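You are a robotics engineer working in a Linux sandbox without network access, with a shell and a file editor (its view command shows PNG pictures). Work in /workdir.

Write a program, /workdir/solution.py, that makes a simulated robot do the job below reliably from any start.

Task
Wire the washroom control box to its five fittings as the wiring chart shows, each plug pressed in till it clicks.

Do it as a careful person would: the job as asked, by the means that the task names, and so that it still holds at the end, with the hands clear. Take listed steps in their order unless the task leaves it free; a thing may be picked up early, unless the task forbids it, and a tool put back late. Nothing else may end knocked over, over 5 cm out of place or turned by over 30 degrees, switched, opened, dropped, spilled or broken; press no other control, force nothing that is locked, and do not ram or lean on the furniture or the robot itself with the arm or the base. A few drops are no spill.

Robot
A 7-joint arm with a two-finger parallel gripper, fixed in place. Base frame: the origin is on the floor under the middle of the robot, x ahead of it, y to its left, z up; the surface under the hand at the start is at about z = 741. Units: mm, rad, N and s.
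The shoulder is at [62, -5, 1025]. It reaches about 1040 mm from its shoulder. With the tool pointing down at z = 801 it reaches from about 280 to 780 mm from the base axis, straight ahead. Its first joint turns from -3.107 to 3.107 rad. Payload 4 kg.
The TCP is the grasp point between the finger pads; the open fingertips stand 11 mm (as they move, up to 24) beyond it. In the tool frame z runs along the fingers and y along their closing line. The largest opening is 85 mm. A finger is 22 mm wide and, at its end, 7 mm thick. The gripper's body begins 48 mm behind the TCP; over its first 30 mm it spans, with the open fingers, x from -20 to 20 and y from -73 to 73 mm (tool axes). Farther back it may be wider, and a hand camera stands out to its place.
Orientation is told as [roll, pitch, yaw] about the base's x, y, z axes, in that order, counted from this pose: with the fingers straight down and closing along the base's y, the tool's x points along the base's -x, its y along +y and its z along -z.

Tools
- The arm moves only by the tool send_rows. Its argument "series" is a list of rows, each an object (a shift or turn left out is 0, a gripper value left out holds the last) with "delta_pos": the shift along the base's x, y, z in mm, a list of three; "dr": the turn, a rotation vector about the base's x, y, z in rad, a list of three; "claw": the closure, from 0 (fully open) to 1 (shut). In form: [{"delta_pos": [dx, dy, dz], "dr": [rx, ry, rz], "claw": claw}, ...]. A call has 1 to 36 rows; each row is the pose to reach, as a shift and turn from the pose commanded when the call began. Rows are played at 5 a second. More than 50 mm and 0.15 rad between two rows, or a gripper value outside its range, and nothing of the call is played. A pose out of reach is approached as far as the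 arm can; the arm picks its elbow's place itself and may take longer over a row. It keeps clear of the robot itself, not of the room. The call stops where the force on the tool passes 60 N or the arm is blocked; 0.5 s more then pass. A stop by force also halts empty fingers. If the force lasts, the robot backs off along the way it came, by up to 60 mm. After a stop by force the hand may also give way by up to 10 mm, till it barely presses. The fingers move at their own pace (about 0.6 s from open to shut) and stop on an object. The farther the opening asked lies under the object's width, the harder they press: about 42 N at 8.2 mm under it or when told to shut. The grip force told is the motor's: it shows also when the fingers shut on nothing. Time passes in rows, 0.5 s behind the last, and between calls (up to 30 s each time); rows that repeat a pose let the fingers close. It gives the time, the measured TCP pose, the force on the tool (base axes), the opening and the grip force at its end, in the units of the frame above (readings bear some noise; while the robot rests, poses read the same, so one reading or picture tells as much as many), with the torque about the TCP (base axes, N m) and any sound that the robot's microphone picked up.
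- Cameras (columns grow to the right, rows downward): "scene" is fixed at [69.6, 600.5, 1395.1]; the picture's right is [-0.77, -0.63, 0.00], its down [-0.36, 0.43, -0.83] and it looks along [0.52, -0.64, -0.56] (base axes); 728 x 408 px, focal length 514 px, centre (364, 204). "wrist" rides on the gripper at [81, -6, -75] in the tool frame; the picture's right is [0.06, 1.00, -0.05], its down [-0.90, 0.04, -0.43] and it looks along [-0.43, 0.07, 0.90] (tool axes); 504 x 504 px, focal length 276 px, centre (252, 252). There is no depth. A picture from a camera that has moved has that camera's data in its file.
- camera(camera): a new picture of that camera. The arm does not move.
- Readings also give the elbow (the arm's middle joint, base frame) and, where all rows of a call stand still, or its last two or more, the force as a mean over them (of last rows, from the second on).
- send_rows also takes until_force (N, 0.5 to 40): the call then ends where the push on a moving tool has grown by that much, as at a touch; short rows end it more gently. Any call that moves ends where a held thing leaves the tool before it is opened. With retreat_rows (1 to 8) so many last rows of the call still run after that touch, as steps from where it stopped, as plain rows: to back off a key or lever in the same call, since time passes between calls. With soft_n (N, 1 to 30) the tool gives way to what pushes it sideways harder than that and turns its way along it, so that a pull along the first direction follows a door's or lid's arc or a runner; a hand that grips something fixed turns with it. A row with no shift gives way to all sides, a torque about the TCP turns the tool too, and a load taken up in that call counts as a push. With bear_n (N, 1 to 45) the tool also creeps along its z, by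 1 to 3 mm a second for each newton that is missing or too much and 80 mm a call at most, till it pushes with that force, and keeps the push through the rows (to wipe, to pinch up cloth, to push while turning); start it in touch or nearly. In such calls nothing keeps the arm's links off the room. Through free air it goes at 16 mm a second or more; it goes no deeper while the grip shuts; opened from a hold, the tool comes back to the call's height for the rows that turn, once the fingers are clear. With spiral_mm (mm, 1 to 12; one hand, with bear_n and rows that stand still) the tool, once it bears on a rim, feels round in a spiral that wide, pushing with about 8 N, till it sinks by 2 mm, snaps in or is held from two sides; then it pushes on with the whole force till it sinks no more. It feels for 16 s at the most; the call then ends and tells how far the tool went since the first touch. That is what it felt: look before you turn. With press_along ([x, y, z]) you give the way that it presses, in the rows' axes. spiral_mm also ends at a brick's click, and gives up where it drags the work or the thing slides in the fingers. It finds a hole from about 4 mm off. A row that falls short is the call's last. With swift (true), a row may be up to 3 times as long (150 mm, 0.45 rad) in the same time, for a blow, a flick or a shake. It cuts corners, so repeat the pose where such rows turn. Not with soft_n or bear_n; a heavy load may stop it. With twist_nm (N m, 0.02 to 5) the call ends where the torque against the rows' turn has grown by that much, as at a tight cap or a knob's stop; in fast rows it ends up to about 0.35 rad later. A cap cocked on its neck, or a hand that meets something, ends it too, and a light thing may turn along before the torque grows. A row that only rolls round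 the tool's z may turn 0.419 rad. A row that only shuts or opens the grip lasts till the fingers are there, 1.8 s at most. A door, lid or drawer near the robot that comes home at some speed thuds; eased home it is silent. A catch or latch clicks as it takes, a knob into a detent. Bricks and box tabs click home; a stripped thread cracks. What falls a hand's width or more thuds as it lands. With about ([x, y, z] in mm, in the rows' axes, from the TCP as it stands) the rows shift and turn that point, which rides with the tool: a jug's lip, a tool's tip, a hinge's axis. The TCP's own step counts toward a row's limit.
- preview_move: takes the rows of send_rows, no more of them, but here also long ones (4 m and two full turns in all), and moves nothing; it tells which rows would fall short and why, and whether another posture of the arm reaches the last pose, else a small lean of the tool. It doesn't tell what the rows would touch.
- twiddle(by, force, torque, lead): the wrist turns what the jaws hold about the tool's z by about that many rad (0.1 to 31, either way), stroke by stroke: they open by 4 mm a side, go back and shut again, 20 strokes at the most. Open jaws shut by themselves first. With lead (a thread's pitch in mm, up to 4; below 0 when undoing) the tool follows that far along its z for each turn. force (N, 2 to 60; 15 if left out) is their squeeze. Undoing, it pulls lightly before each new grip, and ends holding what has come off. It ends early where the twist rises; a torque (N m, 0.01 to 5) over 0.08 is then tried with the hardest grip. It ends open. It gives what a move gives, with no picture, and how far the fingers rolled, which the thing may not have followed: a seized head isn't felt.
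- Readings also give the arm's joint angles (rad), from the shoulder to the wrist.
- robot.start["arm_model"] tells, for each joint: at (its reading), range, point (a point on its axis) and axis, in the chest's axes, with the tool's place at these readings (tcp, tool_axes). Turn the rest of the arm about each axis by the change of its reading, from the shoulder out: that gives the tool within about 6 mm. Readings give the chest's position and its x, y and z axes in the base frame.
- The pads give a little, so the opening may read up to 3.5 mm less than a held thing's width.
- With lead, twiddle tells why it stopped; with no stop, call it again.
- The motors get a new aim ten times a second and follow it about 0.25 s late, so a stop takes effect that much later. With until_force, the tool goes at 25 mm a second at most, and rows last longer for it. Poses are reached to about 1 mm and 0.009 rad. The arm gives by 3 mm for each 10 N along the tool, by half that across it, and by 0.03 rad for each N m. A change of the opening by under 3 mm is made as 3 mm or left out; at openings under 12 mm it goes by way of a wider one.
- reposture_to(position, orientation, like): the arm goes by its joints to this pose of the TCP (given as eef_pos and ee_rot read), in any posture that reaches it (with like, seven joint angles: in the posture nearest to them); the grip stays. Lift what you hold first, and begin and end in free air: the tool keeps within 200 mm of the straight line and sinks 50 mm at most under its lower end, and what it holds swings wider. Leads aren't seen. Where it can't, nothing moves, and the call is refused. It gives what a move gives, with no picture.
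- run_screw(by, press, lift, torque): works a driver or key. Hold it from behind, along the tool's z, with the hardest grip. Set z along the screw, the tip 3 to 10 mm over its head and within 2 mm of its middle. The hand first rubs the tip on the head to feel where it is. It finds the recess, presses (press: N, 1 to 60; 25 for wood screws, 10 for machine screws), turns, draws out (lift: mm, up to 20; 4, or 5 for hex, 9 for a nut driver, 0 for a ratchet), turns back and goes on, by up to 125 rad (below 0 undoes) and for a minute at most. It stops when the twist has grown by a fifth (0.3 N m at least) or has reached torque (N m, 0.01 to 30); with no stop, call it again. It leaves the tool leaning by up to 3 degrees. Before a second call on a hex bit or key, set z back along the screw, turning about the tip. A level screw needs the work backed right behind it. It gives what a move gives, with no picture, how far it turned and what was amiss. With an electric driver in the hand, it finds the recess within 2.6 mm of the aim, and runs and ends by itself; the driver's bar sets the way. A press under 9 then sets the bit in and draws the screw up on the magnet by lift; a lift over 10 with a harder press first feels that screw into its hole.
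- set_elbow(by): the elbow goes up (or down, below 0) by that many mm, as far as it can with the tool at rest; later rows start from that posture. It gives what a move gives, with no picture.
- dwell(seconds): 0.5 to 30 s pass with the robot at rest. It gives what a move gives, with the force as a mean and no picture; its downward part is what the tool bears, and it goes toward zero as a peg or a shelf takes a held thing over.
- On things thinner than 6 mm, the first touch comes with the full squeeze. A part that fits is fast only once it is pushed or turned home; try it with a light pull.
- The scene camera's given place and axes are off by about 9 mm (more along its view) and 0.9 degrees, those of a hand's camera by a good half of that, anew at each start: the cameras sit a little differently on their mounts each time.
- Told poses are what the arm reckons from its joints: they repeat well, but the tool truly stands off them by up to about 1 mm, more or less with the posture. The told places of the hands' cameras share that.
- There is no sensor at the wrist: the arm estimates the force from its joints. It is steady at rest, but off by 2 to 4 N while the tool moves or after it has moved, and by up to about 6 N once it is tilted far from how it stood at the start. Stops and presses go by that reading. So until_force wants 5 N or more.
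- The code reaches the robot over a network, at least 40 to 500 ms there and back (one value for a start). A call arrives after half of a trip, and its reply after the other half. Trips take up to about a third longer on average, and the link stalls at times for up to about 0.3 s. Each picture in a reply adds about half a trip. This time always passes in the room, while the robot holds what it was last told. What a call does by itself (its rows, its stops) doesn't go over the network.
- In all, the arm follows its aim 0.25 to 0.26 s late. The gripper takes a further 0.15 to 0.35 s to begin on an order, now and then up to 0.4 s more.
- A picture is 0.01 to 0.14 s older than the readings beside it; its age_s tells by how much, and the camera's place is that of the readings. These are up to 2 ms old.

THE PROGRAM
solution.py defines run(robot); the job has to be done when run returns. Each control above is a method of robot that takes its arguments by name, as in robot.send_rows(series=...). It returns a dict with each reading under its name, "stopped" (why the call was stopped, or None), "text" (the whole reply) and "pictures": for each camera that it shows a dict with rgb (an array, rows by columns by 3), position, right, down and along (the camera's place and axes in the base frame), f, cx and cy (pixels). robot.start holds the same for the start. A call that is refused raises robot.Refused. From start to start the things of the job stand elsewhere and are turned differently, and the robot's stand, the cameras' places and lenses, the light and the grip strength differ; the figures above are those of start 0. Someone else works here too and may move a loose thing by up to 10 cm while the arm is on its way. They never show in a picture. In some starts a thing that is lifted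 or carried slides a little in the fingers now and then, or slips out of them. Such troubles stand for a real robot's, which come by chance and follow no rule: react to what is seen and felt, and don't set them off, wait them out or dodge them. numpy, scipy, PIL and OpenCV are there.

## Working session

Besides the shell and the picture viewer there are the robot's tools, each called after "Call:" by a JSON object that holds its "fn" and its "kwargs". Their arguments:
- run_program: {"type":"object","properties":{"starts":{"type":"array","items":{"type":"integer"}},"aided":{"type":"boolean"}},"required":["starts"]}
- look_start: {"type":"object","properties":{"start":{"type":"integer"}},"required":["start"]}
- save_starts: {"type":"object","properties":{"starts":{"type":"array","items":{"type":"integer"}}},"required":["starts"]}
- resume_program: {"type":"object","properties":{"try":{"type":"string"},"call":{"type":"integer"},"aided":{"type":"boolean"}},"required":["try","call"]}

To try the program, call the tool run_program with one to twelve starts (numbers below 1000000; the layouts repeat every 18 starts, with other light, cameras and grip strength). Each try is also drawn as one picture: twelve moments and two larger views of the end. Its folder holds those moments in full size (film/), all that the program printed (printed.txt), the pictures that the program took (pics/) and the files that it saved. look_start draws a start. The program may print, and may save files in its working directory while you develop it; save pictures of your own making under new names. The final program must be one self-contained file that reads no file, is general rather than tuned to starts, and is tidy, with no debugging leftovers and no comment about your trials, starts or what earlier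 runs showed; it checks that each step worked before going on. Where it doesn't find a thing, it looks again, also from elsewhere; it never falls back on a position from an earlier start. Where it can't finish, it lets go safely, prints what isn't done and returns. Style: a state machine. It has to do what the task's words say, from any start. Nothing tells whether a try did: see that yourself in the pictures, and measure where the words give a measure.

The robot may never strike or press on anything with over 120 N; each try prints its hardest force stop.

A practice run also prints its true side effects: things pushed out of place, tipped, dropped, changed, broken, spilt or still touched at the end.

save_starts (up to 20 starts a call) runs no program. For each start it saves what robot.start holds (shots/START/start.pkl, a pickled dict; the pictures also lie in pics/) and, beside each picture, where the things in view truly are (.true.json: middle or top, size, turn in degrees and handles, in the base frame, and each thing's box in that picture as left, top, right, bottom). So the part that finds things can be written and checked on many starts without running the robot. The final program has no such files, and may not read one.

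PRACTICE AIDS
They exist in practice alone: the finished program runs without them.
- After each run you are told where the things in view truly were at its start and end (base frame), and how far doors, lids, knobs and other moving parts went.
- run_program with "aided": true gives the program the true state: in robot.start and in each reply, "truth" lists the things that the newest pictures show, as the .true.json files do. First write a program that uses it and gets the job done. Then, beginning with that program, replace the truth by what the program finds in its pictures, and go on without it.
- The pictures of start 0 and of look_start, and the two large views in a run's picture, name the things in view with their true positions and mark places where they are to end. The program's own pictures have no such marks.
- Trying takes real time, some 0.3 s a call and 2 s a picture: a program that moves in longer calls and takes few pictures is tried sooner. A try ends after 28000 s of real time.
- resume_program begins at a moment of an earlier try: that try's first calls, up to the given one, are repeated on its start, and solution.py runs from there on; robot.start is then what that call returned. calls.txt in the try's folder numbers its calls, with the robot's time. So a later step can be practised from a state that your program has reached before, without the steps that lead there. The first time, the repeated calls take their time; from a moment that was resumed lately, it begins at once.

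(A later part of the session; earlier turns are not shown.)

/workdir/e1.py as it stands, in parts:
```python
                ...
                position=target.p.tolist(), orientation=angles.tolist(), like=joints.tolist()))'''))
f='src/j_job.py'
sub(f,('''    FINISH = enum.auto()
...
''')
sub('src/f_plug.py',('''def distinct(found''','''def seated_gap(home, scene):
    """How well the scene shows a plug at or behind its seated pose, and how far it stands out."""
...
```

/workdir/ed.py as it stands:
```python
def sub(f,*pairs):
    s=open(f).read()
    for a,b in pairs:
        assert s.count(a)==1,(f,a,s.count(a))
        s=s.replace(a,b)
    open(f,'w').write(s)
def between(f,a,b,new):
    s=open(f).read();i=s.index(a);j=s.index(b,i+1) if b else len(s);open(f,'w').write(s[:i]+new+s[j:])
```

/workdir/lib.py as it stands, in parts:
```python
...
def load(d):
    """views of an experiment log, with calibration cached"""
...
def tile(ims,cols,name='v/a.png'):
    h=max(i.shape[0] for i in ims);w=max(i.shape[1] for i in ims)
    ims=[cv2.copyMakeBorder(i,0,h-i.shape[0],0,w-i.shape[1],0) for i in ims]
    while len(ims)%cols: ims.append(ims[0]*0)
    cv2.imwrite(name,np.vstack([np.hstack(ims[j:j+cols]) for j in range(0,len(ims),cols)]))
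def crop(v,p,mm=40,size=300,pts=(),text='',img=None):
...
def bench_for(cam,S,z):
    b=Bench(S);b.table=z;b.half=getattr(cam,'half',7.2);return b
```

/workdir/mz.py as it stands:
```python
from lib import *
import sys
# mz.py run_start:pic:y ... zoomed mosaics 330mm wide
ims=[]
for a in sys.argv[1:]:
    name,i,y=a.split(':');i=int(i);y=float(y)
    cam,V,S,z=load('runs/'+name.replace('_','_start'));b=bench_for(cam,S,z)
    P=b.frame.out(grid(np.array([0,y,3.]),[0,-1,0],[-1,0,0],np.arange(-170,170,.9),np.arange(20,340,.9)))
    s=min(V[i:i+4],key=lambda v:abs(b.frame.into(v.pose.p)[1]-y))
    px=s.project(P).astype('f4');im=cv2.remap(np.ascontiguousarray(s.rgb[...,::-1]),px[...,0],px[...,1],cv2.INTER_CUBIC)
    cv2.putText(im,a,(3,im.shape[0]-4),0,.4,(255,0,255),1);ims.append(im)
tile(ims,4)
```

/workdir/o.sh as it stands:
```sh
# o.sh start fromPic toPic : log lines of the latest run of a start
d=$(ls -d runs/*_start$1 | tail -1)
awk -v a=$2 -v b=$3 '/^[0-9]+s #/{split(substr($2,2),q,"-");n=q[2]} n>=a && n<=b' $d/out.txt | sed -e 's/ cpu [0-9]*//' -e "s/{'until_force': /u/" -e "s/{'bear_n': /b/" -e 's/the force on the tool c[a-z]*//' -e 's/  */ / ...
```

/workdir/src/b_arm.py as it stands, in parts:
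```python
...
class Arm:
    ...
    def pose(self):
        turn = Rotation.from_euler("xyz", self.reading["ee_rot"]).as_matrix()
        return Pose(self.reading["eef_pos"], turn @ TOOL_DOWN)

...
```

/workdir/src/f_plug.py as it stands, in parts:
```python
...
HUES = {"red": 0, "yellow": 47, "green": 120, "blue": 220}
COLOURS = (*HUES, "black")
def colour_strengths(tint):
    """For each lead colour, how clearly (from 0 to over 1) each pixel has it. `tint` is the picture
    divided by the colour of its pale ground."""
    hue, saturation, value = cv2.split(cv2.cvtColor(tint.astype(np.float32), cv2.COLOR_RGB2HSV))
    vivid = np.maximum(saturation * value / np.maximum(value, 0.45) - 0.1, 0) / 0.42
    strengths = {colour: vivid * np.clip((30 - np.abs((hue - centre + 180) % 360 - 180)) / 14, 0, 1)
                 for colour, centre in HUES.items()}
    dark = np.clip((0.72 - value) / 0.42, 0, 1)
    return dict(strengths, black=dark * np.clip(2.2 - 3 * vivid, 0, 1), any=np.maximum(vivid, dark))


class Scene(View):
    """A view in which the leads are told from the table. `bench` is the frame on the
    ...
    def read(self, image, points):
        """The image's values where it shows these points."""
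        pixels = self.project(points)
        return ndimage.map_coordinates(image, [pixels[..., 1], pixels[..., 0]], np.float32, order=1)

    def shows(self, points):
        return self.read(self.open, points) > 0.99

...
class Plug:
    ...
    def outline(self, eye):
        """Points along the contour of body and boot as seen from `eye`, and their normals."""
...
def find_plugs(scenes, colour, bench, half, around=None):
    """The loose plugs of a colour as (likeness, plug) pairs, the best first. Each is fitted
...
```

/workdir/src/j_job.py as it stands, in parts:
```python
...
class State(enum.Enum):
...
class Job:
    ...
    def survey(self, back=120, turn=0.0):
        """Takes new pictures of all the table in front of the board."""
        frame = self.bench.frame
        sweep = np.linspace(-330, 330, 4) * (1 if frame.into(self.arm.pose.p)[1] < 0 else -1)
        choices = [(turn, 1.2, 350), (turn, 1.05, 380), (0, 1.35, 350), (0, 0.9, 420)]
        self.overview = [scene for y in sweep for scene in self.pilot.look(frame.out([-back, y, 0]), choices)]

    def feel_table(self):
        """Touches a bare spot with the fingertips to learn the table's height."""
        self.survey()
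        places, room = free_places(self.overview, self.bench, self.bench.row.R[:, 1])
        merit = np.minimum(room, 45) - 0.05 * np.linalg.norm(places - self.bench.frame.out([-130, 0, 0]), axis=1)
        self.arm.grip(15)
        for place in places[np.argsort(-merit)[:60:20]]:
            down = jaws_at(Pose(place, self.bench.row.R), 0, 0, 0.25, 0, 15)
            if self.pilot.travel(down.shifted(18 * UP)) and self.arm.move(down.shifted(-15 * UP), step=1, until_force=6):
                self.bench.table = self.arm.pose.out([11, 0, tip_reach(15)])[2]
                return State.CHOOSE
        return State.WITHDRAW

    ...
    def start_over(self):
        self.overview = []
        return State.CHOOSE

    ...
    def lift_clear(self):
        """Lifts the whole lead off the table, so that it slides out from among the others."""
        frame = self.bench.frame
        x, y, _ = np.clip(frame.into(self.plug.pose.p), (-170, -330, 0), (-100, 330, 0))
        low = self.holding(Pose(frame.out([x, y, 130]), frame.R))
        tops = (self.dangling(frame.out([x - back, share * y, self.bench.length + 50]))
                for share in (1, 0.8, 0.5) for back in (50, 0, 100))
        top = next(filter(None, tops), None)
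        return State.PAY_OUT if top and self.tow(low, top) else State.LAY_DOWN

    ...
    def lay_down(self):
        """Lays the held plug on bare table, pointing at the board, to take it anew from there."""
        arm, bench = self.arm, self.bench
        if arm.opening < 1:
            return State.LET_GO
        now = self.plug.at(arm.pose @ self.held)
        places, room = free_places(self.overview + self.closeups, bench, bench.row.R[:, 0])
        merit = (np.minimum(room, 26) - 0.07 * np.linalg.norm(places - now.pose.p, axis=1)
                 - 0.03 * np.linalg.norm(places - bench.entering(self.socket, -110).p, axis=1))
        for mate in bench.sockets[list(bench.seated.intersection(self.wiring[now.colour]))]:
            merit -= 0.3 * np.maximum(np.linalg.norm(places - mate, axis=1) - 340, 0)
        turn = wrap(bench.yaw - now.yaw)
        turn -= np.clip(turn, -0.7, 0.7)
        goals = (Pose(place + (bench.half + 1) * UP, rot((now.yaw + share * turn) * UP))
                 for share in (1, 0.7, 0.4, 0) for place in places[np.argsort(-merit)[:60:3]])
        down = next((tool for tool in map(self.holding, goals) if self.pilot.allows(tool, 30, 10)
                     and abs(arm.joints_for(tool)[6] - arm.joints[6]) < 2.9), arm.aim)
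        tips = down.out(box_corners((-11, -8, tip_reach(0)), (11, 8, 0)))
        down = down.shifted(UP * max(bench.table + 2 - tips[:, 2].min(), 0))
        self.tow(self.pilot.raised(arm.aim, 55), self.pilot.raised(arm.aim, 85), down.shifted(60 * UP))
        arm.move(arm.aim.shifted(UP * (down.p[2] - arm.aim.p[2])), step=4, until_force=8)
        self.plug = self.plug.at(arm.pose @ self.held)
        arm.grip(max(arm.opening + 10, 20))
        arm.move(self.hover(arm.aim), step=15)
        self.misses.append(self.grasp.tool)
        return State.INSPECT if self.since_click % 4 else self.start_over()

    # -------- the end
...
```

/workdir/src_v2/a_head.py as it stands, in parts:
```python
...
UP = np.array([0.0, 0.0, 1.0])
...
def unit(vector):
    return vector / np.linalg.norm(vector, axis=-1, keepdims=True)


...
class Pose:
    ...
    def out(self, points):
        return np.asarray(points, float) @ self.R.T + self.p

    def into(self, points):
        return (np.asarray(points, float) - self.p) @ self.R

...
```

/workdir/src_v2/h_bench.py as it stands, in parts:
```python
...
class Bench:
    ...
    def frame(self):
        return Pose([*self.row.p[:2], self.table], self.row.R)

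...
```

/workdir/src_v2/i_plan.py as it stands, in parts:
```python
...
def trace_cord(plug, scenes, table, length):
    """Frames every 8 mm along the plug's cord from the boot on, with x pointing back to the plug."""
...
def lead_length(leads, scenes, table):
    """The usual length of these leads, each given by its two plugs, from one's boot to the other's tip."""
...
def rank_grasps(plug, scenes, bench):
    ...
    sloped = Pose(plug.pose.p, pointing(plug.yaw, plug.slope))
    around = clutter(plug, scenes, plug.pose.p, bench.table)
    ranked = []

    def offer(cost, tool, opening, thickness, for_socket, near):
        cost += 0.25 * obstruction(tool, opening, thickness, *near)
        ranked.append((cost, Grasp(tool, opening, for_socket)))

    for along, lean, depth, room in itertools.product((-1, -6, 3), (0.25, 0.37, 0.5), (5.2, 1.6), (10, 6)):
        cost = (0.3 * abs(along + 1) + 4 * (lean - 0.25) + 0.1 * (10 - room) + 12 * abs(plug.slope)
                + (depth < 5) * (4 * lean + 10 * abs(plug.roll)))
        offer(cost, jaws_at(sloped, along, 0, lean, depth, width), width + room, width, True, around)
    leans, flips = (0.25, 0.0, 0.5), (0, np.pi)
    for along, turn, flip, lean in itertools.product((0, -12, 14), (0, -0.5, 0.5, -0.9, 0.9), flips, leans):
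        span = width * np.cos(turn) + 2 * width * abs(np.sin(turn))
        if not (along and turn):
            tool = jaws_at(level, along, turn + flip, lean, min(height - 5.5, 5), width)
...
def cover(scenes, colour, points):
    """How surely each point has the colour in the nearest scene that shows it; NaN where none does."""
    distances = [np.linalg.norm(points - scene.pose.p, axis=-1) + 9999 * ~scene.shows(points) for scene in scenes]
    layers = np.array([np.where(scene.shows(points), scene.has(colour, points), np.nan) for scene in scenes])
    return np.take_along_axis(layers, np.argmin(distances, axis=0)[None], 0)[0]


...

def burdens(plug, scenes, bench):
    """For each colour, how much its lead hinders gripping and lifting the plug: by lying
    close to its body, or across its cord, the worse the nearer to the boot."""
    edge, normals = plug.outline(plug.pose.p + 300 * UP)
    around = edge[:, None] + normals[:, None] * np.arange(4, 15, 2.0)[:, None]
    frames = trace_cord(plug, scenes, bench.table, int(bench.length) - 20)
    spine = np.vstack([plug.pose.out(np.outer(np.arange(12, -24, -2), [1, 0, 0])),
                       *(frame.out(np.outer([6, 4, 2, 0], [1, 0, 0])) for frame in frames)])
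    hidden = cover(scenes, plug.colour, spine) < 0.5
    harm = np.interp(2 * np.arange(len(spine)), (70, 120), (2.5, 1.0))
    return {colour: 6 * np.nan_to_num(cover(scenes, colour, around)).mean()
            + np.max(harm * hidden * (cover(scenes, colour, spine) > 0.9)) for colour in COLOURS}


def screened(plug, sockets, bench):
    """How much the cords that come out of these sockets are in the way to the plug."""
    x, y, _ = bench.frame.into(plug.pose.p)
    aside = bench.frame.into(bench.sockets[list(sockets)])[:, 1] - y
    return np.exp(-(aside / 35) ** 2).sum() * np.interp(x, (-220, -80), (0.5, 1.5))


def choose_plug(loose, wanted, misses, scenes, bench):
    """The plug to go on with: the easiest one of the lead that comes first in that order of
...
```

View /workdir/v/a.png

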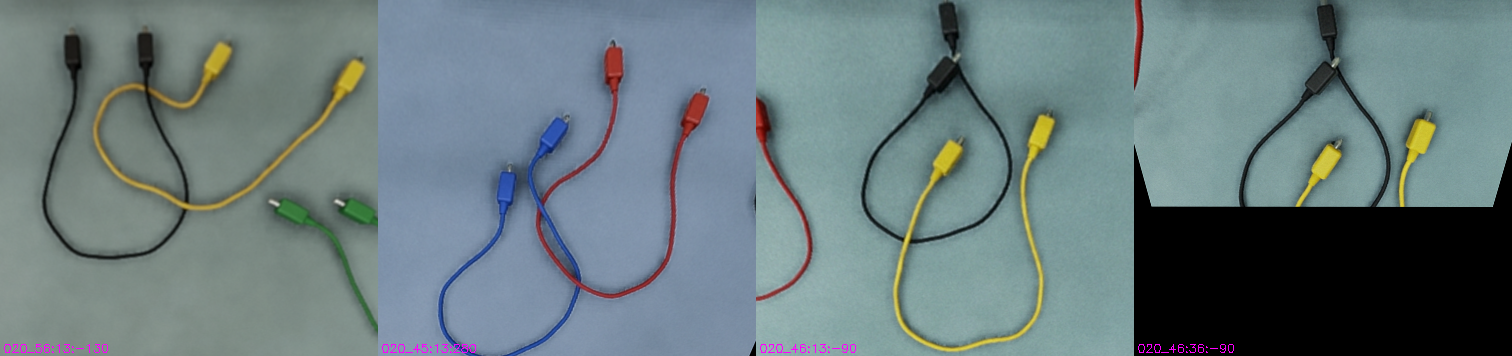

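```bash
cd /workdir && python3 mz.py 020_56:22:-150 020_56:43:-150 020_74:22:-150 020_74:47:-150; sh o.sh 56 26 42 150 | grep -v "^ [.:]" | sed 's/| true.*GRASP/G/;s/| true.*//'; echo; sh o.sh 56 56 76 170| sed 's/| true.*GRASP/G/'; echo; sh o.sh 74 51 57 170 | sed 's/| true.*GRASP/G/'
```

```text
200s #22-26 choose>INSPECT yellow->8 [-134.3 -160. 11.3] yaw -90 slope -4.8 roll -9
215s #26-29 inspect>PICK [-133.6 -159.3 7.9] yaw -90 slope -5.1 roll 0 G False open 21 at [13.7 -0. 4.1]
226s #29-30 pick>LAY_DOWN open 14.0 
239s #30-30 lay_down>INSPECT yellow->8 [-110. -209.7 8.9] yaw -71 slope -0.3 roll 0
262s #30-33 inspect>PICK [-110.3 -209.6 7.8] yaw -73 slope -4.5 roll 0 G False open 21 at [13.9 -0. 1.6
280s #33-34 pick>LAY_DOWN open 14.0 
292s #34-34 lay_down>INSPECT yellow->8 [-119.4 -269.3 22.3] yaw -43 slope 0.3 roll -0
306s #34-37 inspect>PICK [-120.3 -271.5 7.9] yaw -66 slope -5.1 roll 0 G False open 21 at [13.9 0. 1.6]
323s #37-38 pick>LAY_DOWN open 14.5 
336s #38-38 lay_down>INSPECT yellow->8 [ -99.2 -209.4 8.7] yaw -43 slope 0.1 roll 0
351s #38-41 inspect>PICK [ -98.9 -208.8 7. ] yaw -47 slope 0.0 roll 0 G True open 24 at [-1. 0. -2.4]
367s #41-42 pick>TAKE_UP open 14.5 
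369s #42-42 take_up>CARRY 

558s #55-56 carry>INSERT | true-est [-2.3 0.9 1.4] yaw 177.0 slope 3
 . u7} t 564.6 F [-1. -0.4 -4.2] open 14.0  row 13: [ 6. 0.3 -2.2]
 . b28} t 572.1 F [-0.5 -1.7 -3.3] open 14.0 snap row 3: it sank and bears again, [11.4 0.2 -2.2]
572s #56-56 insert>RELEASE 
 . u15} t 573.9 F [-2.5 -2.8 -2.7] open 14.0  row 6: [11.3 0.3 -2.3]
578s #56-56 release>CHOOSE 
590s #56-60 choose>INSPECT black->5 [-128.5 -71. 8.5] yaw 16 slope 0.5 roll 3
607s #60-63 inspect>PICK [-128.4 -71. 7.4] yaw 14 slope -2.3 roll 0 G False open 21 at [14.1 -0. -1.3] lean 0.01 turn 0.0
619s #63-64 pick>LAY_DOWN open 14.5 | true-est [-0.3 0.3 1.7] yaw 15.0 slope 0
631s #64-64 lay_down>INSPECT black->5 [-129.2 -29.4 8.1] yaw 14 slope -0.3 roll 0
649s #64-67 inspect>PICK [-128.2 -32.3 7.8] yaw 27 slope 0.0 roll -10 G False open 23 at [14. -0.1 0.4] lean 0.25 turn 0.0
661s #67-68 pick>LAY_DOWN open 14.8 | true-est [0.2 0.4 1.4] yaw 29.0 slope 0
672s #68-68 lay_down>INSPECT black->5 [-129. 20.4 8.7] yaw 28 slope 0.0 roll 0
692s #68-71 inspect>PICK [-121.4 -11.9 8.3] yaw 21 slope 0.0 roll -19 G True open 23 at [ 3. 0.8 -2.3] lean 0.25 turn 0.0
705s #71-72 pick>TAKE_UP open 14.5 | true-est [-1.5 -0.3 1.8] yaw 23.0 slope 0
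 : shed 3
710s #72-72 take_up>CARRY 
 : in hand -1.4 [-0.1 -0.2 -1.3] 1.0
714s #72-73 carry>INSERT | true-est [-1.9 0.7 0.8] yaw -3.0 slope 1
 . u7} t 721.5 F [-0.5 0.7 -3. ] open 14.0  row 13: [ 6.7 0.4 -1.5]
 . b28} t 738.7 F [-10.9 2. 0. ] open 14.0  [ 9. 0.4 -1.5]
 . u38} t 742.3 F [-33.1 -1.7 5.9] open 14.0  [ 9. 0.4 -2. ]
 . u7} t 749.9 F [-1.6 0.1 -2.5] open 14.0  row 14: [ 3. -2.3 3. ]
 . b28} t 758.6 F [-0.6 1.3 -3.1] open 14.0  row 3: it sank and bears again, [ 9. 0.4 -2.1]
 . u38} t 762.2 F [-32.6 -0.8 4.5] open 14.0  [ 8.7 0.6 -2.5]
 . u8} t 766.3 F [-5.7 0.1 -2. ] open 14.0  row 2: [ 5.4 0.9 -1.7]
 . u7} t 767.8 F [ 0.7 -1.4 -2.9] open 14.0  row 4: [ 8.5 0.4 -1.1]
 . b28} t 785.0 F [-8.8 3. -3.1] open 14.0  [ 9.2 0.3 -1.5]
 . u38} t 788.6 F [-32.5 -2.8 3.1] open 14.0  [ 9.3 0.4 -1.7]
794s #73-73 insert>LAY_DOWN 
805s #73-73 lay_down>INSPECT black->5 [-102.4 36.4 14.4] yaw -3 slope 0.3 roll -0
823s #73-76 inspect>PICK [-102.4 36.8 15.4] yaw 7 slope -21.0 roll -42 G True open 28 at [-1. 1.7 -1.9] lean 0.12 turn 0.0

485s #47-51 choose>INSPECT yellow->7 [-222.8 -94.2 8.3] yaw 89 slope -2.3 roll -1
499s #51-54 inspect>PICK [-223. -93.9 9.3] yaw 86 slope -10.0 roll 0 G True open 25 at [-1. -0. -2.4] lean 0.08 turn 0.0
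510s #54-55 pick>TAKE_UP open 14.4 | true-est [ 1.1 -0.2 -1.2] yaw 88.0 slope -1
 : shed 3
516s #55-55 take_up>CARRY 
 : in hand -0.7 [ 0.1 -0.1 -0.5] 0.98
523s #55-56 carry>INSERT | true-est [ 0.6 0.2 -0.6] yaw -2.0 slope 11
 . u7} t 530.0 F [ 0.6 -0.7 -0.9] open 14.0  row 9: [ 1.7 0. -2.1]
 . b28} t 547.2 F [-10.4 4.1 7.9] open 14.0  [ 3.7 0.3 -2.4]
 . u38} t 550.8 F [-32.9 2.7 5.6] open 14.4  [ 8.4 0.2 -6.6]
 . u7} t 557.5 F [ 0.4 -1.2 -0.7] open 14.0  row 10: [ 3.7 -0.4 -0.3]
 . b28} t 571.9 F [-0.6 -1. -0.3] open 14.0  row 3: it sank and bears again, [ 8.6 -0. -5.6]
 . u38} t 575.5 F [-33.6 -1.4 6.2] open 14.0  [ 9.3 0. -6.5]
 . u7} t 583.2 F [-1.1 -0.5 -2.4] open 14.0  row 14: [ 6.5 -0.4 -2.7]
 . b28} t 595.2 F [-1.1 -1. -2.8] open 14.0  row 3: it sank and bears again, [ 8.5 0.2 -4.6]
 . u38} t 598.8 F [-32. -0.8 2.1] open 14.0  [12.6 0.2 -7.4]
604s #56-56 insert>LAY_DOWN 
 . u8} t 610.1 F [ 0. -1.2 1.8] open 14.0  row 16: 
613s #56-56 lay_down>INSPECT yellow->7 [ -99.5 -130.4 11.6] yaw -3 slope -0.1 roll -0
```

View /workdir/v/a.png

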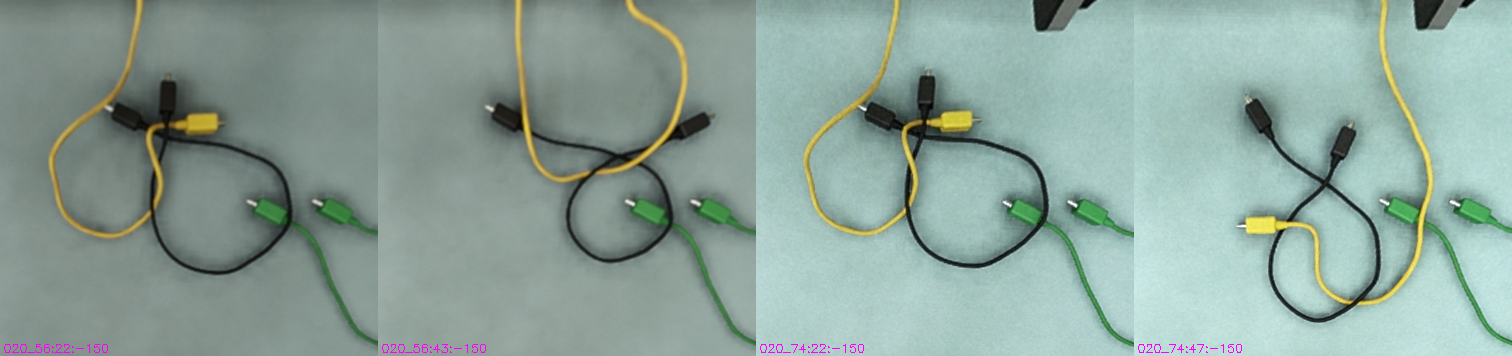

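```bash
cd /workdir && python3 - <<'E'
from ed import *
f='src/i_plan.py'
between(f,'def burdens(','def screened(','''def crossings(plug, scenes, bench):
    """Points every 2 mm along the plug and its cord. For each colour, also at which of them its
    lead lies on top, and at which it passes beneath."""
    frames = trace_cord(plug, scenes, bench.table, int(bench.length) - 20)
    steps = [(plug.pose, x) for x in range(12, -24, -2)] + list(itertools.product(frames, (6, 4, 2, 0)))
    spine, *sides = (np.array([frame.out([x, y, 0]) for frame, x in steps]) for y in (0, -6, 6))
    hidden = cover(scenes, plug.colour, spine) < 0.5
    on_top, beneath = {}, {}
    for colour in COLOURS:
        on_top[colour] = hidden & (cover(scenes, colour, spine) > 0.9)
        left, right = (ndimage.maximum_filter1d(cover(scenes, colour, side) > 0.9, 11) for side in sides)
        beneath[colour] = left & right & ~ndimage.maximum_filter1d(on_top[colour], 21)
    return spine, on_top, beneath


def lifting_place(plug, scenes, bench):
    """Over where to lift the plug's lead. If another lies across it, that is a little before
    the crossing, so that it is drawn straight out and does not hook round the other."""
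    spine, on_top, _ = crossings(plug, scenes, bench)
    for k in range(35, len(spine)):
        if any(on_top[colour][k] for colour in COLOURS):
            return spine[k] + 130 * unit(spine[k - 8] - spine[k])
    return plug.pose.p


def burdens(plug, scenes, bench):
    """For each colour, how much its lead hinders gripping and lifting the plug: by lying close to
    its body, or across its cord, the worse if near the boot or if it then passes back beneath."""
    edge, normals = plug.outline(plug.pose.p + 300 * UP)
    around = edge[:, None] + normals[:, None] * np.arange(4, 15, 2.0)[:, None]
    spine, on_top, beneath = crossings(plug, scenes, bench)
    harm = np.interp(2 * np.arange(len(spine)), (70, 120), (2.5, 1.0))
    return {colour: 6 * np.nan_to_num(cover(scenes, colour, around)).mean() + np.max(harm * on_top[colour])
            + 2 * np.any(np.cumsum(on_top[colour]) * beneath[colour]) for colour in COLOURS}


''')
sub(f,('product((-1, -6, 3)','product((-1, -6, 1.5)'))
f='src/j_job.py'
sub(f,('''        x, y, _ = np.clip(frame.into(self.plug.pose.p), (-170, -330, 0), (-100, 330, 0))
''','''        place = lifting_place(self.plug, self.overview, self.bench)
        x, y, _ = np.clip(frame.into(place), (-220, -360, 0), (-100, 360, 0))
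'''),
('''        return State.INSPECT if self.since_click % 4 else self.start_over()
''','''        self.survey()
        return State.INSPECT if self.since_click % 4 else State.CHOOSE
'''))
E
cat > t3.py <<'E'
from lib import *
import sys,multiprocessing as mp
cv2.setNumThreads(1)
def f(d):
    cam,V,S,z=load(d);b=bench_for(cam,S,z)
    sc=[Scene(v,b.frame) for v in V if v.tag=='feel_table']
    loose={c:[p for _,p in find_plugs(sc,c,b.frame,b.half)][:2] for c in COLOURS}
    b.length=lead_length([p for p in loose.values() if len(p)==2],sc,z);s=''
    for c in COLOURS:
        for p in loose[c]:
            sp,t,u=crossings(p,sc,b);ev=[]
            for o in COLOURS:
                for m,ch in((t[o],o[:3].upper()),(u[o],o[:3])):
                    if o!=c: ev+=[(2*k,ch) for k in np.flatnonzero(np.diff(np.r_[0,m])>0)]
            if ev: s+=f' {c[:3]}['+' '.join(f'{ch}{k}' for k,ch in sorted(ev))+']'
    W={'red': [3, 0], 'green': [4, 2], 'blue': [6, 9], 'yellow': [7, 8], 'black': [5, 1]}
    p=choose_plug(loose,W,[],sc,b)
    return int(d.split('start')[1])%18,s,'=>',p.colour,b.frame.into(p.pose.p)[:2].round(),b.frame.into(lifting_place(p,sc,b))[:2].round()
if __name__=='__main__':
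    for r in sorted(mp.Pool(2).map(f,glob.glob('runs/01[79]_start*')+glob.glob('runs/020_start*')),key=lambda r:r[0]): print(*r)
E
python3 t3.py
```

```text
0  yel[bla186 bla362] yel[bla104 bla282] bla[YEL60 YEL262] bla[YEL210 YEL412] => yellow [-176. -185.] [-176. -185.]
1  red[bla108] red[bla356] yel[gre60 gre386] yel[gre80 gre404] gre[YEL100 YEL222] gre[YEL50 YEL140 YEL244 YEL328] bla[RED194] bla[RED280] => yellow [ -66. -225.] [ -66. -225.]
2  yel[bla196 bla378] yel[bla112 BLA194 RED276] bla[YEL44 YEL154] bla[YEL326 YEL440] => yellow [ -93. -270.] [ -93. -270.]
2  yel[bla376] yel[bla112 BLA194 RED276] bla[YEL44 YEL154] bla[YEL320 YEL432] => yellow [ -93. -270.] [ -93. -270.]
2  yel[bla194 bla376] yel[BLA132 bla266] bla[YEL44 YEL154] bla[YEL322 YEL434] => yellow [ -93. -271.] [ -93. -271.]
3  red[blu150 blu218 BLA428] red[BLA54 blu246 BLU326] blu[red80 RED162] blu[RED320 red382] bla[red80] bla[red394] => black [-107.  186.] [-107.  186.]
4  red[blu54 blu158] red[blu308 blu416] yel[bla74 bla142] yel[bla324 bla392] blu[RED114 RED246] blu[RED242 RED378] bla[YEL286 YEL358] bla[YEL114 YEL196] => yellow [-151. -100.] [-151. -100.]
5  red[bla108 bla244] red[bla218 bla356] yel[GRE266 gre354] yel[gre108 GRE216] gre[yel64 yel164] gre[yel302 yel396] bla[RED336 RED428] bla[red48 RED144] => blue [-66. 291.] [-66. 291.]
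6  red[bla214 bla334] red[bla250] bla[RED312 RED414] bla[RED64 RED166] => red [-94. 138.] [-94. 138.]
7  red[BLU170 blu224] red[blu240 BLU314] yel[GRE138 GRE204] yel[GRE278 GRE344] gre[yel154 yel212] gre[yel70 yel128 bla392] blu[RED76] blu[red86] => black [-102.   50.] [-102.   50.]
8  red[blu282 BLU352] red[BLU138 BLU144 BLU152 BLU162 BLU170] blu[red104 RED168] blu[RED320 red374] => yellow [ -67. -208.] [ -67. -208.]
9  red[blu234 blu314] red[BLU162 blu236] blu[RED324 red396] blu[red76 RED164] => red [-123.  169.] [-123.  169.]
9  red[BLU162 blu236] red[blu232 BLU320] blu[RED328 red398] blu[red76 RED158] => black [-97.  15.] [-97.  15.]
10  yel[bla380] yel[bla82] bla[YEL254] bla[YEL200] => red [-82. 157.] [-82. 157.]
10  yel[bla380] yel[bla82] bla[YEL256] bla[YEL198] => red [-82. 157.] [-82. 157.]
11  red[bla332 bla440] red[bla34 bla132] yel[GRE260 gre382] yel[gre82 GRE224] gre[yel256 YEL382] gre[YEL102 yel220] bla[RED88 RED242] bla[RED232 RED380] => red [-122.  181.] [-122.  181.]
12  yel[GRE310 gre406] yel[gre58 GRE172] gre[yel258 YEL396] gre[YEL78 yel198] => black [-120.   32.] [-120.   32.]
13  red[blu166 blu330] red[blu124 blu298] yel[bla112 bla234] yel[bla228 bla356] blu[RED356 RED470] blu[RED14 RED128] bla[YEL290 YEL406] bla[YEL72 YEL188] => yellow [ -95. -184.] [ -95. -184.]
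14  red[blu320 BLU374] yel[GRE232 GRE370] yel[bla40 GRE114 GRE252] gre[yel80 yel338] gre[yel120 yel392] blu[red130 RED178] blu[RED300 red336] => red [-201.  160.] [-201.  160.]
15  red[BLU304 blu328] red[blu150 BLU178] blu[RED116 red146] blu[red334 RED362] => blue [-52. 364.] [-270.  148.]
16  red[bla300 BLA354] red[BLA130 bla172] yel[bla94 bla254] yel[bla212 bla372] bla[YEL102 YEL232 RED318 red364] bla[red106 RED156 YEL264 YEL398] => yellow [-57. -77.] [-57. -77.]
17  yel[bla70] yel[bla392] bla[YEL292] bla[YEL188] => yellow [ -92. -183.] [ -92. -183.]
```

```bash
cd /workdir && cat > t4.py <<'E'
from lib import *
import sys,multiprocessing as mp
cv2.setNumThreads(1)
def f(d):
    cam,V,S,z=load(d);b=bench_for(cam,S,z)
    sc=[Scene(v,b.frame) for v in V if v.tag=='feel_table']
    loose={c:[p for _,p in find_plugs(sc,c,b.frame,b.half)][:2] for c in COLOURS}
    b.length=lead_length([p for p in loose.values() if len(p)==2],sc,z);R=[]
    for c in COLOURS:
        for plug in loose[c][:1]:
            frames = trace_cord(plug, sc, b.table, int(b.length) - 20)
            steps = [(plug.pose, x) for x in range(12, -24, -2)] + list(itertools.product(frames, (6, 4, 2, 0)))
            band=np.array([frame.out([(x,y,0) for y in range(-6,7,2)]) for frame,x in steps])
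            dist=np.array([np.linalg.norm(band[:,3]-s.pose.p,axis=1)+9999*~s.shows(band[:,3]) for s in sc])
            own=np.array([s.read(s.strength[c],band[:,2:5]).mean(1) for s in sc])[dist.argmin(0),np.arange(len(band))]
            own/=np.median(own)
            for o in COLOURS:
                if o==c: continue
                m=ndimage.maximum_filter1d(cover(sc,o,band[:,::6])>.9,11,axis=0).all(1)
                lab,n=ndimage.label(m)
                for j in range(1,n+1):
                    I=np.flatnonzero(lab==j);k=I[own[I].argmin()] if own[I].min()<.7 else I[len(I)//2]
                    R.append((own[I].min(),c,o,crop(sc[dist[:,k].argmin()],band[k,3],16,70,text=f'{c[:3]}{own[I].min():.2f}')))
    return R
if __name__=='__main__':
    R=sorted(sum(mp.Pool(2).map(f,glob.glob('runs/01[79]_start*')+glob.glob('runs/020_start*')),[]),key=lambda r:r[0])
    for c in COLOURS: print(c,np.array([r[0] for r in R if r[1]==c]))
    tile([r[3] for r in R if .2<r[0]<.8 or r[1]=='black' and r[0]<.8],18)
E
python3 t4.py
```

```text
red [0.   0.   0.   0.   0.   0.   0.   0.16 0.17 0.4  0.78 0.79 0.83 0.84 0.89 0.9  0.91 0.93 0.94 0.95 0.95 0.96 1.01 1.01 1.05 1.05 1.08 1.39]
yellow [0.   0.   0.   0.   0.   0.   0.   0.   0.52 0.67 0.67 0.71 0.83 0.85 0.93 0.94 0.96 0.96 0.96 0.99 1.   1.02 1.03 1.03 1.05 1.08 1.11 1.22]
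green [0.   0.   0.   0.35 0.46 0.55 0.63 0.64 0.64 0.74 0.78]
blue [0.   0.   0.   0.   0.   0.   0.   0.   0.   0.   0.   0.29 0.47 0.51 0.59 0.6  0.61]
black [0.   0.   0.   0.   0.   0.   0.   0.   0.   0.   0.   0.   0.   0.   0.   0.   0.   0.   0.   0.01 0.05 0.05 0.07 0.08 0.45 0.57 0.76]
```

View /workdir/v/a.png

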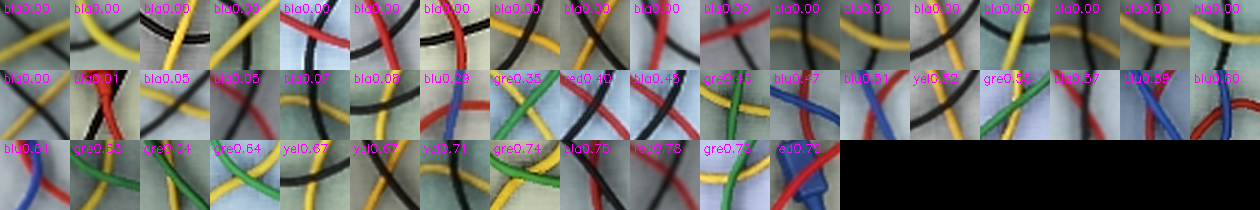

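```bash
cd /workdir && python3 - <<'E'
from ed import *
sub('src/f_plug.py',("return dict(strengths, black=dark * np.clip(2.2 - 3 * vivid, 0, 1), any=np.maximum(vivid, dark))","return dict(strengths, black=dark * np.clip(2.2 - 3 * vivid, 0, 1), dark=dark, any=np.maximum(vivid, dark))"))
sub('src/i_plan.py',('''    hidden = cover(scenes, plug.colour, spine) < 0.5
    on_top, beneath''','''    dark = cover(scenes, "dark", spine) > 0.2
    seen = dict({colour: cover(scenes, colour, spine) * ~dark for colour in HUES}, black=dark)
    on_top, beneath'''),("hidden & (cover(scenes, colour, spine) > 0.9)","(seen[plug.colour] < 0.5) & (seen[colour] > 0.9)"))
E
python3 t3.py | cut -c1-230
```

```text
0  yel[bla186 bla362] yel[bla104 bla282] bla[YEL60 YEL264] bla[YEL212 YEL412] => yellow [-176. -185.] [-176. -185.]
1  red[bla108] red[bla356] yel[gre60 gre386] yel[gre80 gre404] gre[BLA94 YEL102 BLA220 YEL224] gre[BLA48 YEL50 YEL140 YEL244 BLA254 YEL328 BLA380] bla[RED196] bla[RED280] => yellow [ -66. -225.] [ -66. -225.]
2  yel[bla196 BLA384] yel[BLA128 BLA132 BLA192 RED276] gre[BLA276 BLA284] gre[BLA160 BLA200] blu[BLA132 BLA138] blu[BLA358 BLA364] bla[yel36 YEL154] bla[YEL328 yel434] => black [-68. -91.] [ -72. -126.]
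2  yel[BLA384] yel[BLA128 BLA132 BLA194 RED276] gre[BLA270 BLA318] gre[BLA152 BLA160 BLA204] blu[BLA130 BLA140] blu[BLA344 BLA350] bla[yel38 YEL154] bla[YEL322 yel426] => black [-68. -91.] [ -72. -125.]
2  yel[bla194 BLA382] yel[BLA128 BLA276] gre[BLA216 BLA220 BLA264 BLA278 BLA346 BLA350 BLA358 BLA386 BLA392] gre[BLA106 BLA140 BLA164 BLA174 BLA190 BLA448] blu[BLA78 BLA122 BLA128 BLA350 BLA370 BLA378] blu[BLA124 BLA144 BLA394 BLA
3  red[BLA70 BLA80 blu150 blu218 BLA426] red[BLA52 blu246 BLU326 BLA408 BLA416] gre[BLA24 BLA266 BLA356 BLA364 BLA368 BLA394 BLA400 BLA456] gre[BLA24 BLA76 BLA94 BLA100 BLA140 BLA188 BLA224 BLA460] blu[red80 RED162 BLA164] blu[BLA
4  red[blu54 blu158] red[blu308 blu416] yel[bla74 BLA150] yel[BLA332 bla392] gre[BLA270 BLA276] blu[RED114 RED246] blu[RED242 RED378] bla[yel276 YEL360] bla[YEL116 yel188] => yellow [-151. -100.] [-139.  -57.]
5  red[BLA116 bla244] red[bla218 BLA364] yel[GRE266 gre354] yel[gre108 GRE216] gre[yel64 yel164 BLA354 BLA362 BLA426 BLA430] gre[BLA52 BLA60 BLA96 yel302 yel396] bla[RED338 red418] bla[red48 RED144] => black [-102.   31.] [-101.  
6  red[bla214 BLA340] red[BLA142 bla250] bla[RED312 red406] bla[red56 RED168] => red [-94. 138.] [-269.  -62.]
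7  red[BLU170 blu224] red[blu240 BLU314] yel[GRE138 BLA200 GRE204] yel[GRE278 BLA280 GRE344] gre[BLA74 yel154 yel212 BLA220 BLA228 BLA276 BLA284] gre[yel70 BLA118 BLA124 yel128 BLA132 BLA190 BLA196 BLA206 BLA392] blu[RED76 BLA166]
8  red[blu282 BLU352] red[BLU138 BLU144 BLU152 BLU162 BLU170] blu[red104 RED168 BLA340 BLA360] blu[BLA116 BLA132 BLA140 RED320 BLA326 red374] => yellow [ -67. -208.] [ -67. -208.]
9  red[blu234 blu314] red[BLU162 blu236] gre[BLA44 BLA52] gre[BLA182] blu[BLA166 RED324 BLA330 red396] blu[red76 BLA160 RED166 BLA280] => red [-123.  169.] [-123.  169.]
9  red[BLU162 blu236] red[blu232 BLU320] blu[RED328 red398] blu[red76 RED158] => black [-97.  15.] [-97.  15.]
10  yel[bla380] yel[bla82] gre[BLA154 BLA160] bla[YEL254] bla[YEL200] => red [-82. 157.] [-82. 157.]
10  yel[bla380] yel[bla82] bla[YEL256] bla[YEL198] => red [-82. 157.] [-82. 157.]
11  red[bla332 bla440] red[bla34 bla132] yel[GRE260 gre382] yel[gre82 BLA222 GRE224] gre[BLA44 BLA84 BLA88 BLA216 BLA248 yel256 BLA320 BLA324 YEL382 BLA388] gre[BLA100 YEL102 BLA172 yel220 BLA386 BLA396 BLA428 BLA438 BLA450] blu[B
12  yel[GRE310 gre406] yel[gre58 GRE172] gre[yel258 BLA390 YEL396] gre[YEL78 BLA84 yel198] => black [-120.   32.] [-120.   32.]
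13  red[blu166 blu330] red[blu124 blu298] yel[BLA118 BLA244] yel[BLA236 BLA362] gre[BLA314 BLA320 BLA326 BLA364 BLA458] gre[BLA104 BLA138 BLA162] blu[RED356 RED470] blu[RED14 RED128] bla[yel280 yel398] bla[yel66 yel180] => black [
14  red[BLA106 BLA116 blu320 BLA370 BLU374 BLA376 BLA380] yel[GRE232 GRE370 BLA374] yel[bla40 BLA112 GRE114 GRE252] gre[yel80 BLA270 BLA316 yel338] gre[yel120 BLA182 BLA388 yel392 BLA406 BLA430 BLA438 BLA446 BLA452] blu[red130 BLA
15  red[BLA302 BLU304 blu328] red[blu150 BLU178 BLA180] gre[BLA96 BLA158] gre[BLA326] blu[RED116 red146] blu[red334 RED362] => blue [-52. 364.] [-270.  148.]
16  red[bla300 BLA350] red[BLA128 bla172] yel[BLA104 BLA260] yel[BLA218 BLA382] gre[BLA148 BLA196 BLA206] gre[BLA282 BLA320 BLA330] blu[BLA190] blu[BLA292] bla[yel92 yel224 RED318 red364] bla[red106 RED158 yel258 yel386] => black 
17  yel[BLA80] yel[BLA402] gre[BLA278 BLA284 BLA308 BLA316 BLA326 BLA340 BLA378] gre[BLA142 BLA174 BLA196] bla[yel282] bla[yel178] => black [ -85. -150.] [ -85. -150.]
```

```bash
cd /workdir && python3 - <<'E'
from ed import *
between('src/i_plan.py','    dark = cover(scenes, "dark"','def lifting_place','''    dark = cover(scenes, "dark", spine) > 0.3
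    on_top, beneath = {}, {}
    for colour in COLOURS:
        left, right = (ndimage.maximum_filter1d(cover(scenes, colour, side) > 0.9, 11) for side in sides)
        if plug.colour == "black":
            on_top[colour] = ~dark & (cover(scenes, colour, spine) > 0.9)
        elif colour == "black":
            on_top[colour] = dark & (left | right)
        else:
            on_top[colour] = (cover(scenes, plug.colour, spine) < 0.5) & (cover(scenes, colour, spine) > 0.9)
        beneath[colour] = left & right & ~ndimage.maximum_filter1d(on_top[colour], 21)
    return spine, on_top, beneath


''')
E
python3 t3.py | cut -c1-250
```

```text
0  yel[bla186 bla362] yel[bla104 bla282] bla[YEL60 YEL264] bla[YEL212 YEL412] => yellow [-176. -185.] [-176. -185.]
1  red[bla108] red[bla356] yel[gre60 gre386] yel[gre80 gre404] gre[YEL100 YEL222] gre[BLA48 YEL50 YEL140 YEL244 YEL328] bla[RED196] bla[RED280] => yellow [ -66. -225.] [ -66. -225.]
2  yel[bla196 BLA384] yel[BLA128 BLA132 BLA192 RED276] bla[yel36 YEL154] bla[YEL328 yel434] => black [-68. -91.] [ -72. -126.]
2  yel[BLA384] yel[BLA128 BLA132 BLA194 RED276] bla[yel38 YEL154] bla[YEL322 yel426] => black [-68. -91.] [ -72. -125.]
2  yel[bla194 BLA382] yel[BLA128 BLA276] bla[yel38 YEL154] bla[YEL322 yel426] => yellow [ -78. -155.] [-113. -163.]
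3  red[BLA70 BLA80 blu150 blu218 BLA426] red[BLA52 blu246 BLU326 BLA416] gre[BLA24 BLA458] gre[BLA460] blu[red80 RED162] blu[RED320 red382] bla[red80] bla[red394] => black [-107.  186.] [-107.  186.]
4  red[blu54 blu158] red[blu308 blu416] yel[bla74 BLA150] yel[BLA332 bla392] blu[RED114 RED246] blu[RED242 RED378] bla[yel276 YEL360] bla[YEL116 yel188] => yellow [-151. -100.] [-139.  -57.]
5  red[BLA116 bla244] red[bla218 BLA364] yel[GRE266 gre354] yel[gre108 GRE216] gre[yel64 yel164] gre[yel302 yel396] bla[RED338 red418] bla[red48 RED144] => black [-102.   31.] [-101.   37.]
6  red[bla214 BLA340] red[BLA142 bla250] bla[RED312 red406] bla[red56 RED168] => red [-94. 138.] [-269.  -62.]
7  red[BLU170 blu224] red[blu240 BLU314] yel[GRE138 GRE204] yel[GRE278 GRE344] gre[BLA74 yel154 yel212] gre[yel70 yel128 BLA392] blu[RED76] blu[red86] => black [-102.   50.] [-102.   50.]
8  red[blu282 BLU352] red[BLU138 BLU144 BLU152 BLU162 BLU170] blu[red104 RED168] blu[RED320 red374] => yellow [ -67. -208.] [ -67. -208.]
9  red[blu234 blu314] red[BLU162 blu236] blu[RED324 red396] blu[red76 RED164] => red [-123.  169.] [-123.  169.]
9  red[BLU162 blu236] red[blu232 BLU320] blu[RED328 red398] blu[red76 RED158] => black [-97.  15.] [-97.  15.]
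10  yel[bla380] yel[bla82] bla[YEL254] bla[YEL200] => red [-82. 157.] [-82. 157.]
10  yel[bla380] yel[bla82] bla[YEL256] bla[YEL198] => red [-82. 157.] [-82. 157.]
11  red[bla332 bla440] red[bla34 bla132] yel[GRE260 gre382] yel[gre82 GRE224] gre[yel256 YEL382] gre[YEL102 yel220] bla[RED90 RED244] bla[RED232 RED382] => red [-122.  181.] [-122.  181.]
12  yel[GRE310 gre406] yel[gre58 GRE172] gre[yel258 YEL396] gre[YEL78 yel198] => black [-120.   32.] [-120.   32.]
13  red[blu166 blu330] red[blu124 blu298] yel[BLA118 BLA244] yel[BLA238 BLA362] blu[RED356 RED470] blu[RED14 RED128] bla[yel280 yel398] bla[yel66 yel180] => black [-103.  -54.] [-103.  -54.]
14  red[blu320 BLU374] yel[GRE232 GRE370] yel[bla40 GRE114 GRE252] gre[yel80 yel338] gre[yel120 yel392 BLA438 BLA446 BLA452] blu[red130 RED178] blu[RED300 red336] => red [-201.  160.] [-201.  160.]
15  red[BLU304 blu328] red[blu150 BLU178] blu[RED116 red146] blu[red334 RED362] => blue [-52. 364.] [-270.  148.]
16  red[bla300 BLA350] red[BLA128 bla172] yel[BLA104 BLA260] yel[BLA218 BLA382] bla[yel92 yel224 RED318 red364] bla[red106 RED158 yel258 yel386] => black [-108.   17.] [-131.   78.]
17  yel[BLA80] yel[BLA402] bla[yel282] bla[yel178] => black [ -85. -150.] [ -85. -150.]
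```

```bash
cd /workdir && cat src/*.py dev.py > solution.py && python3 -c "import solution"
```

```text
(no output)
```

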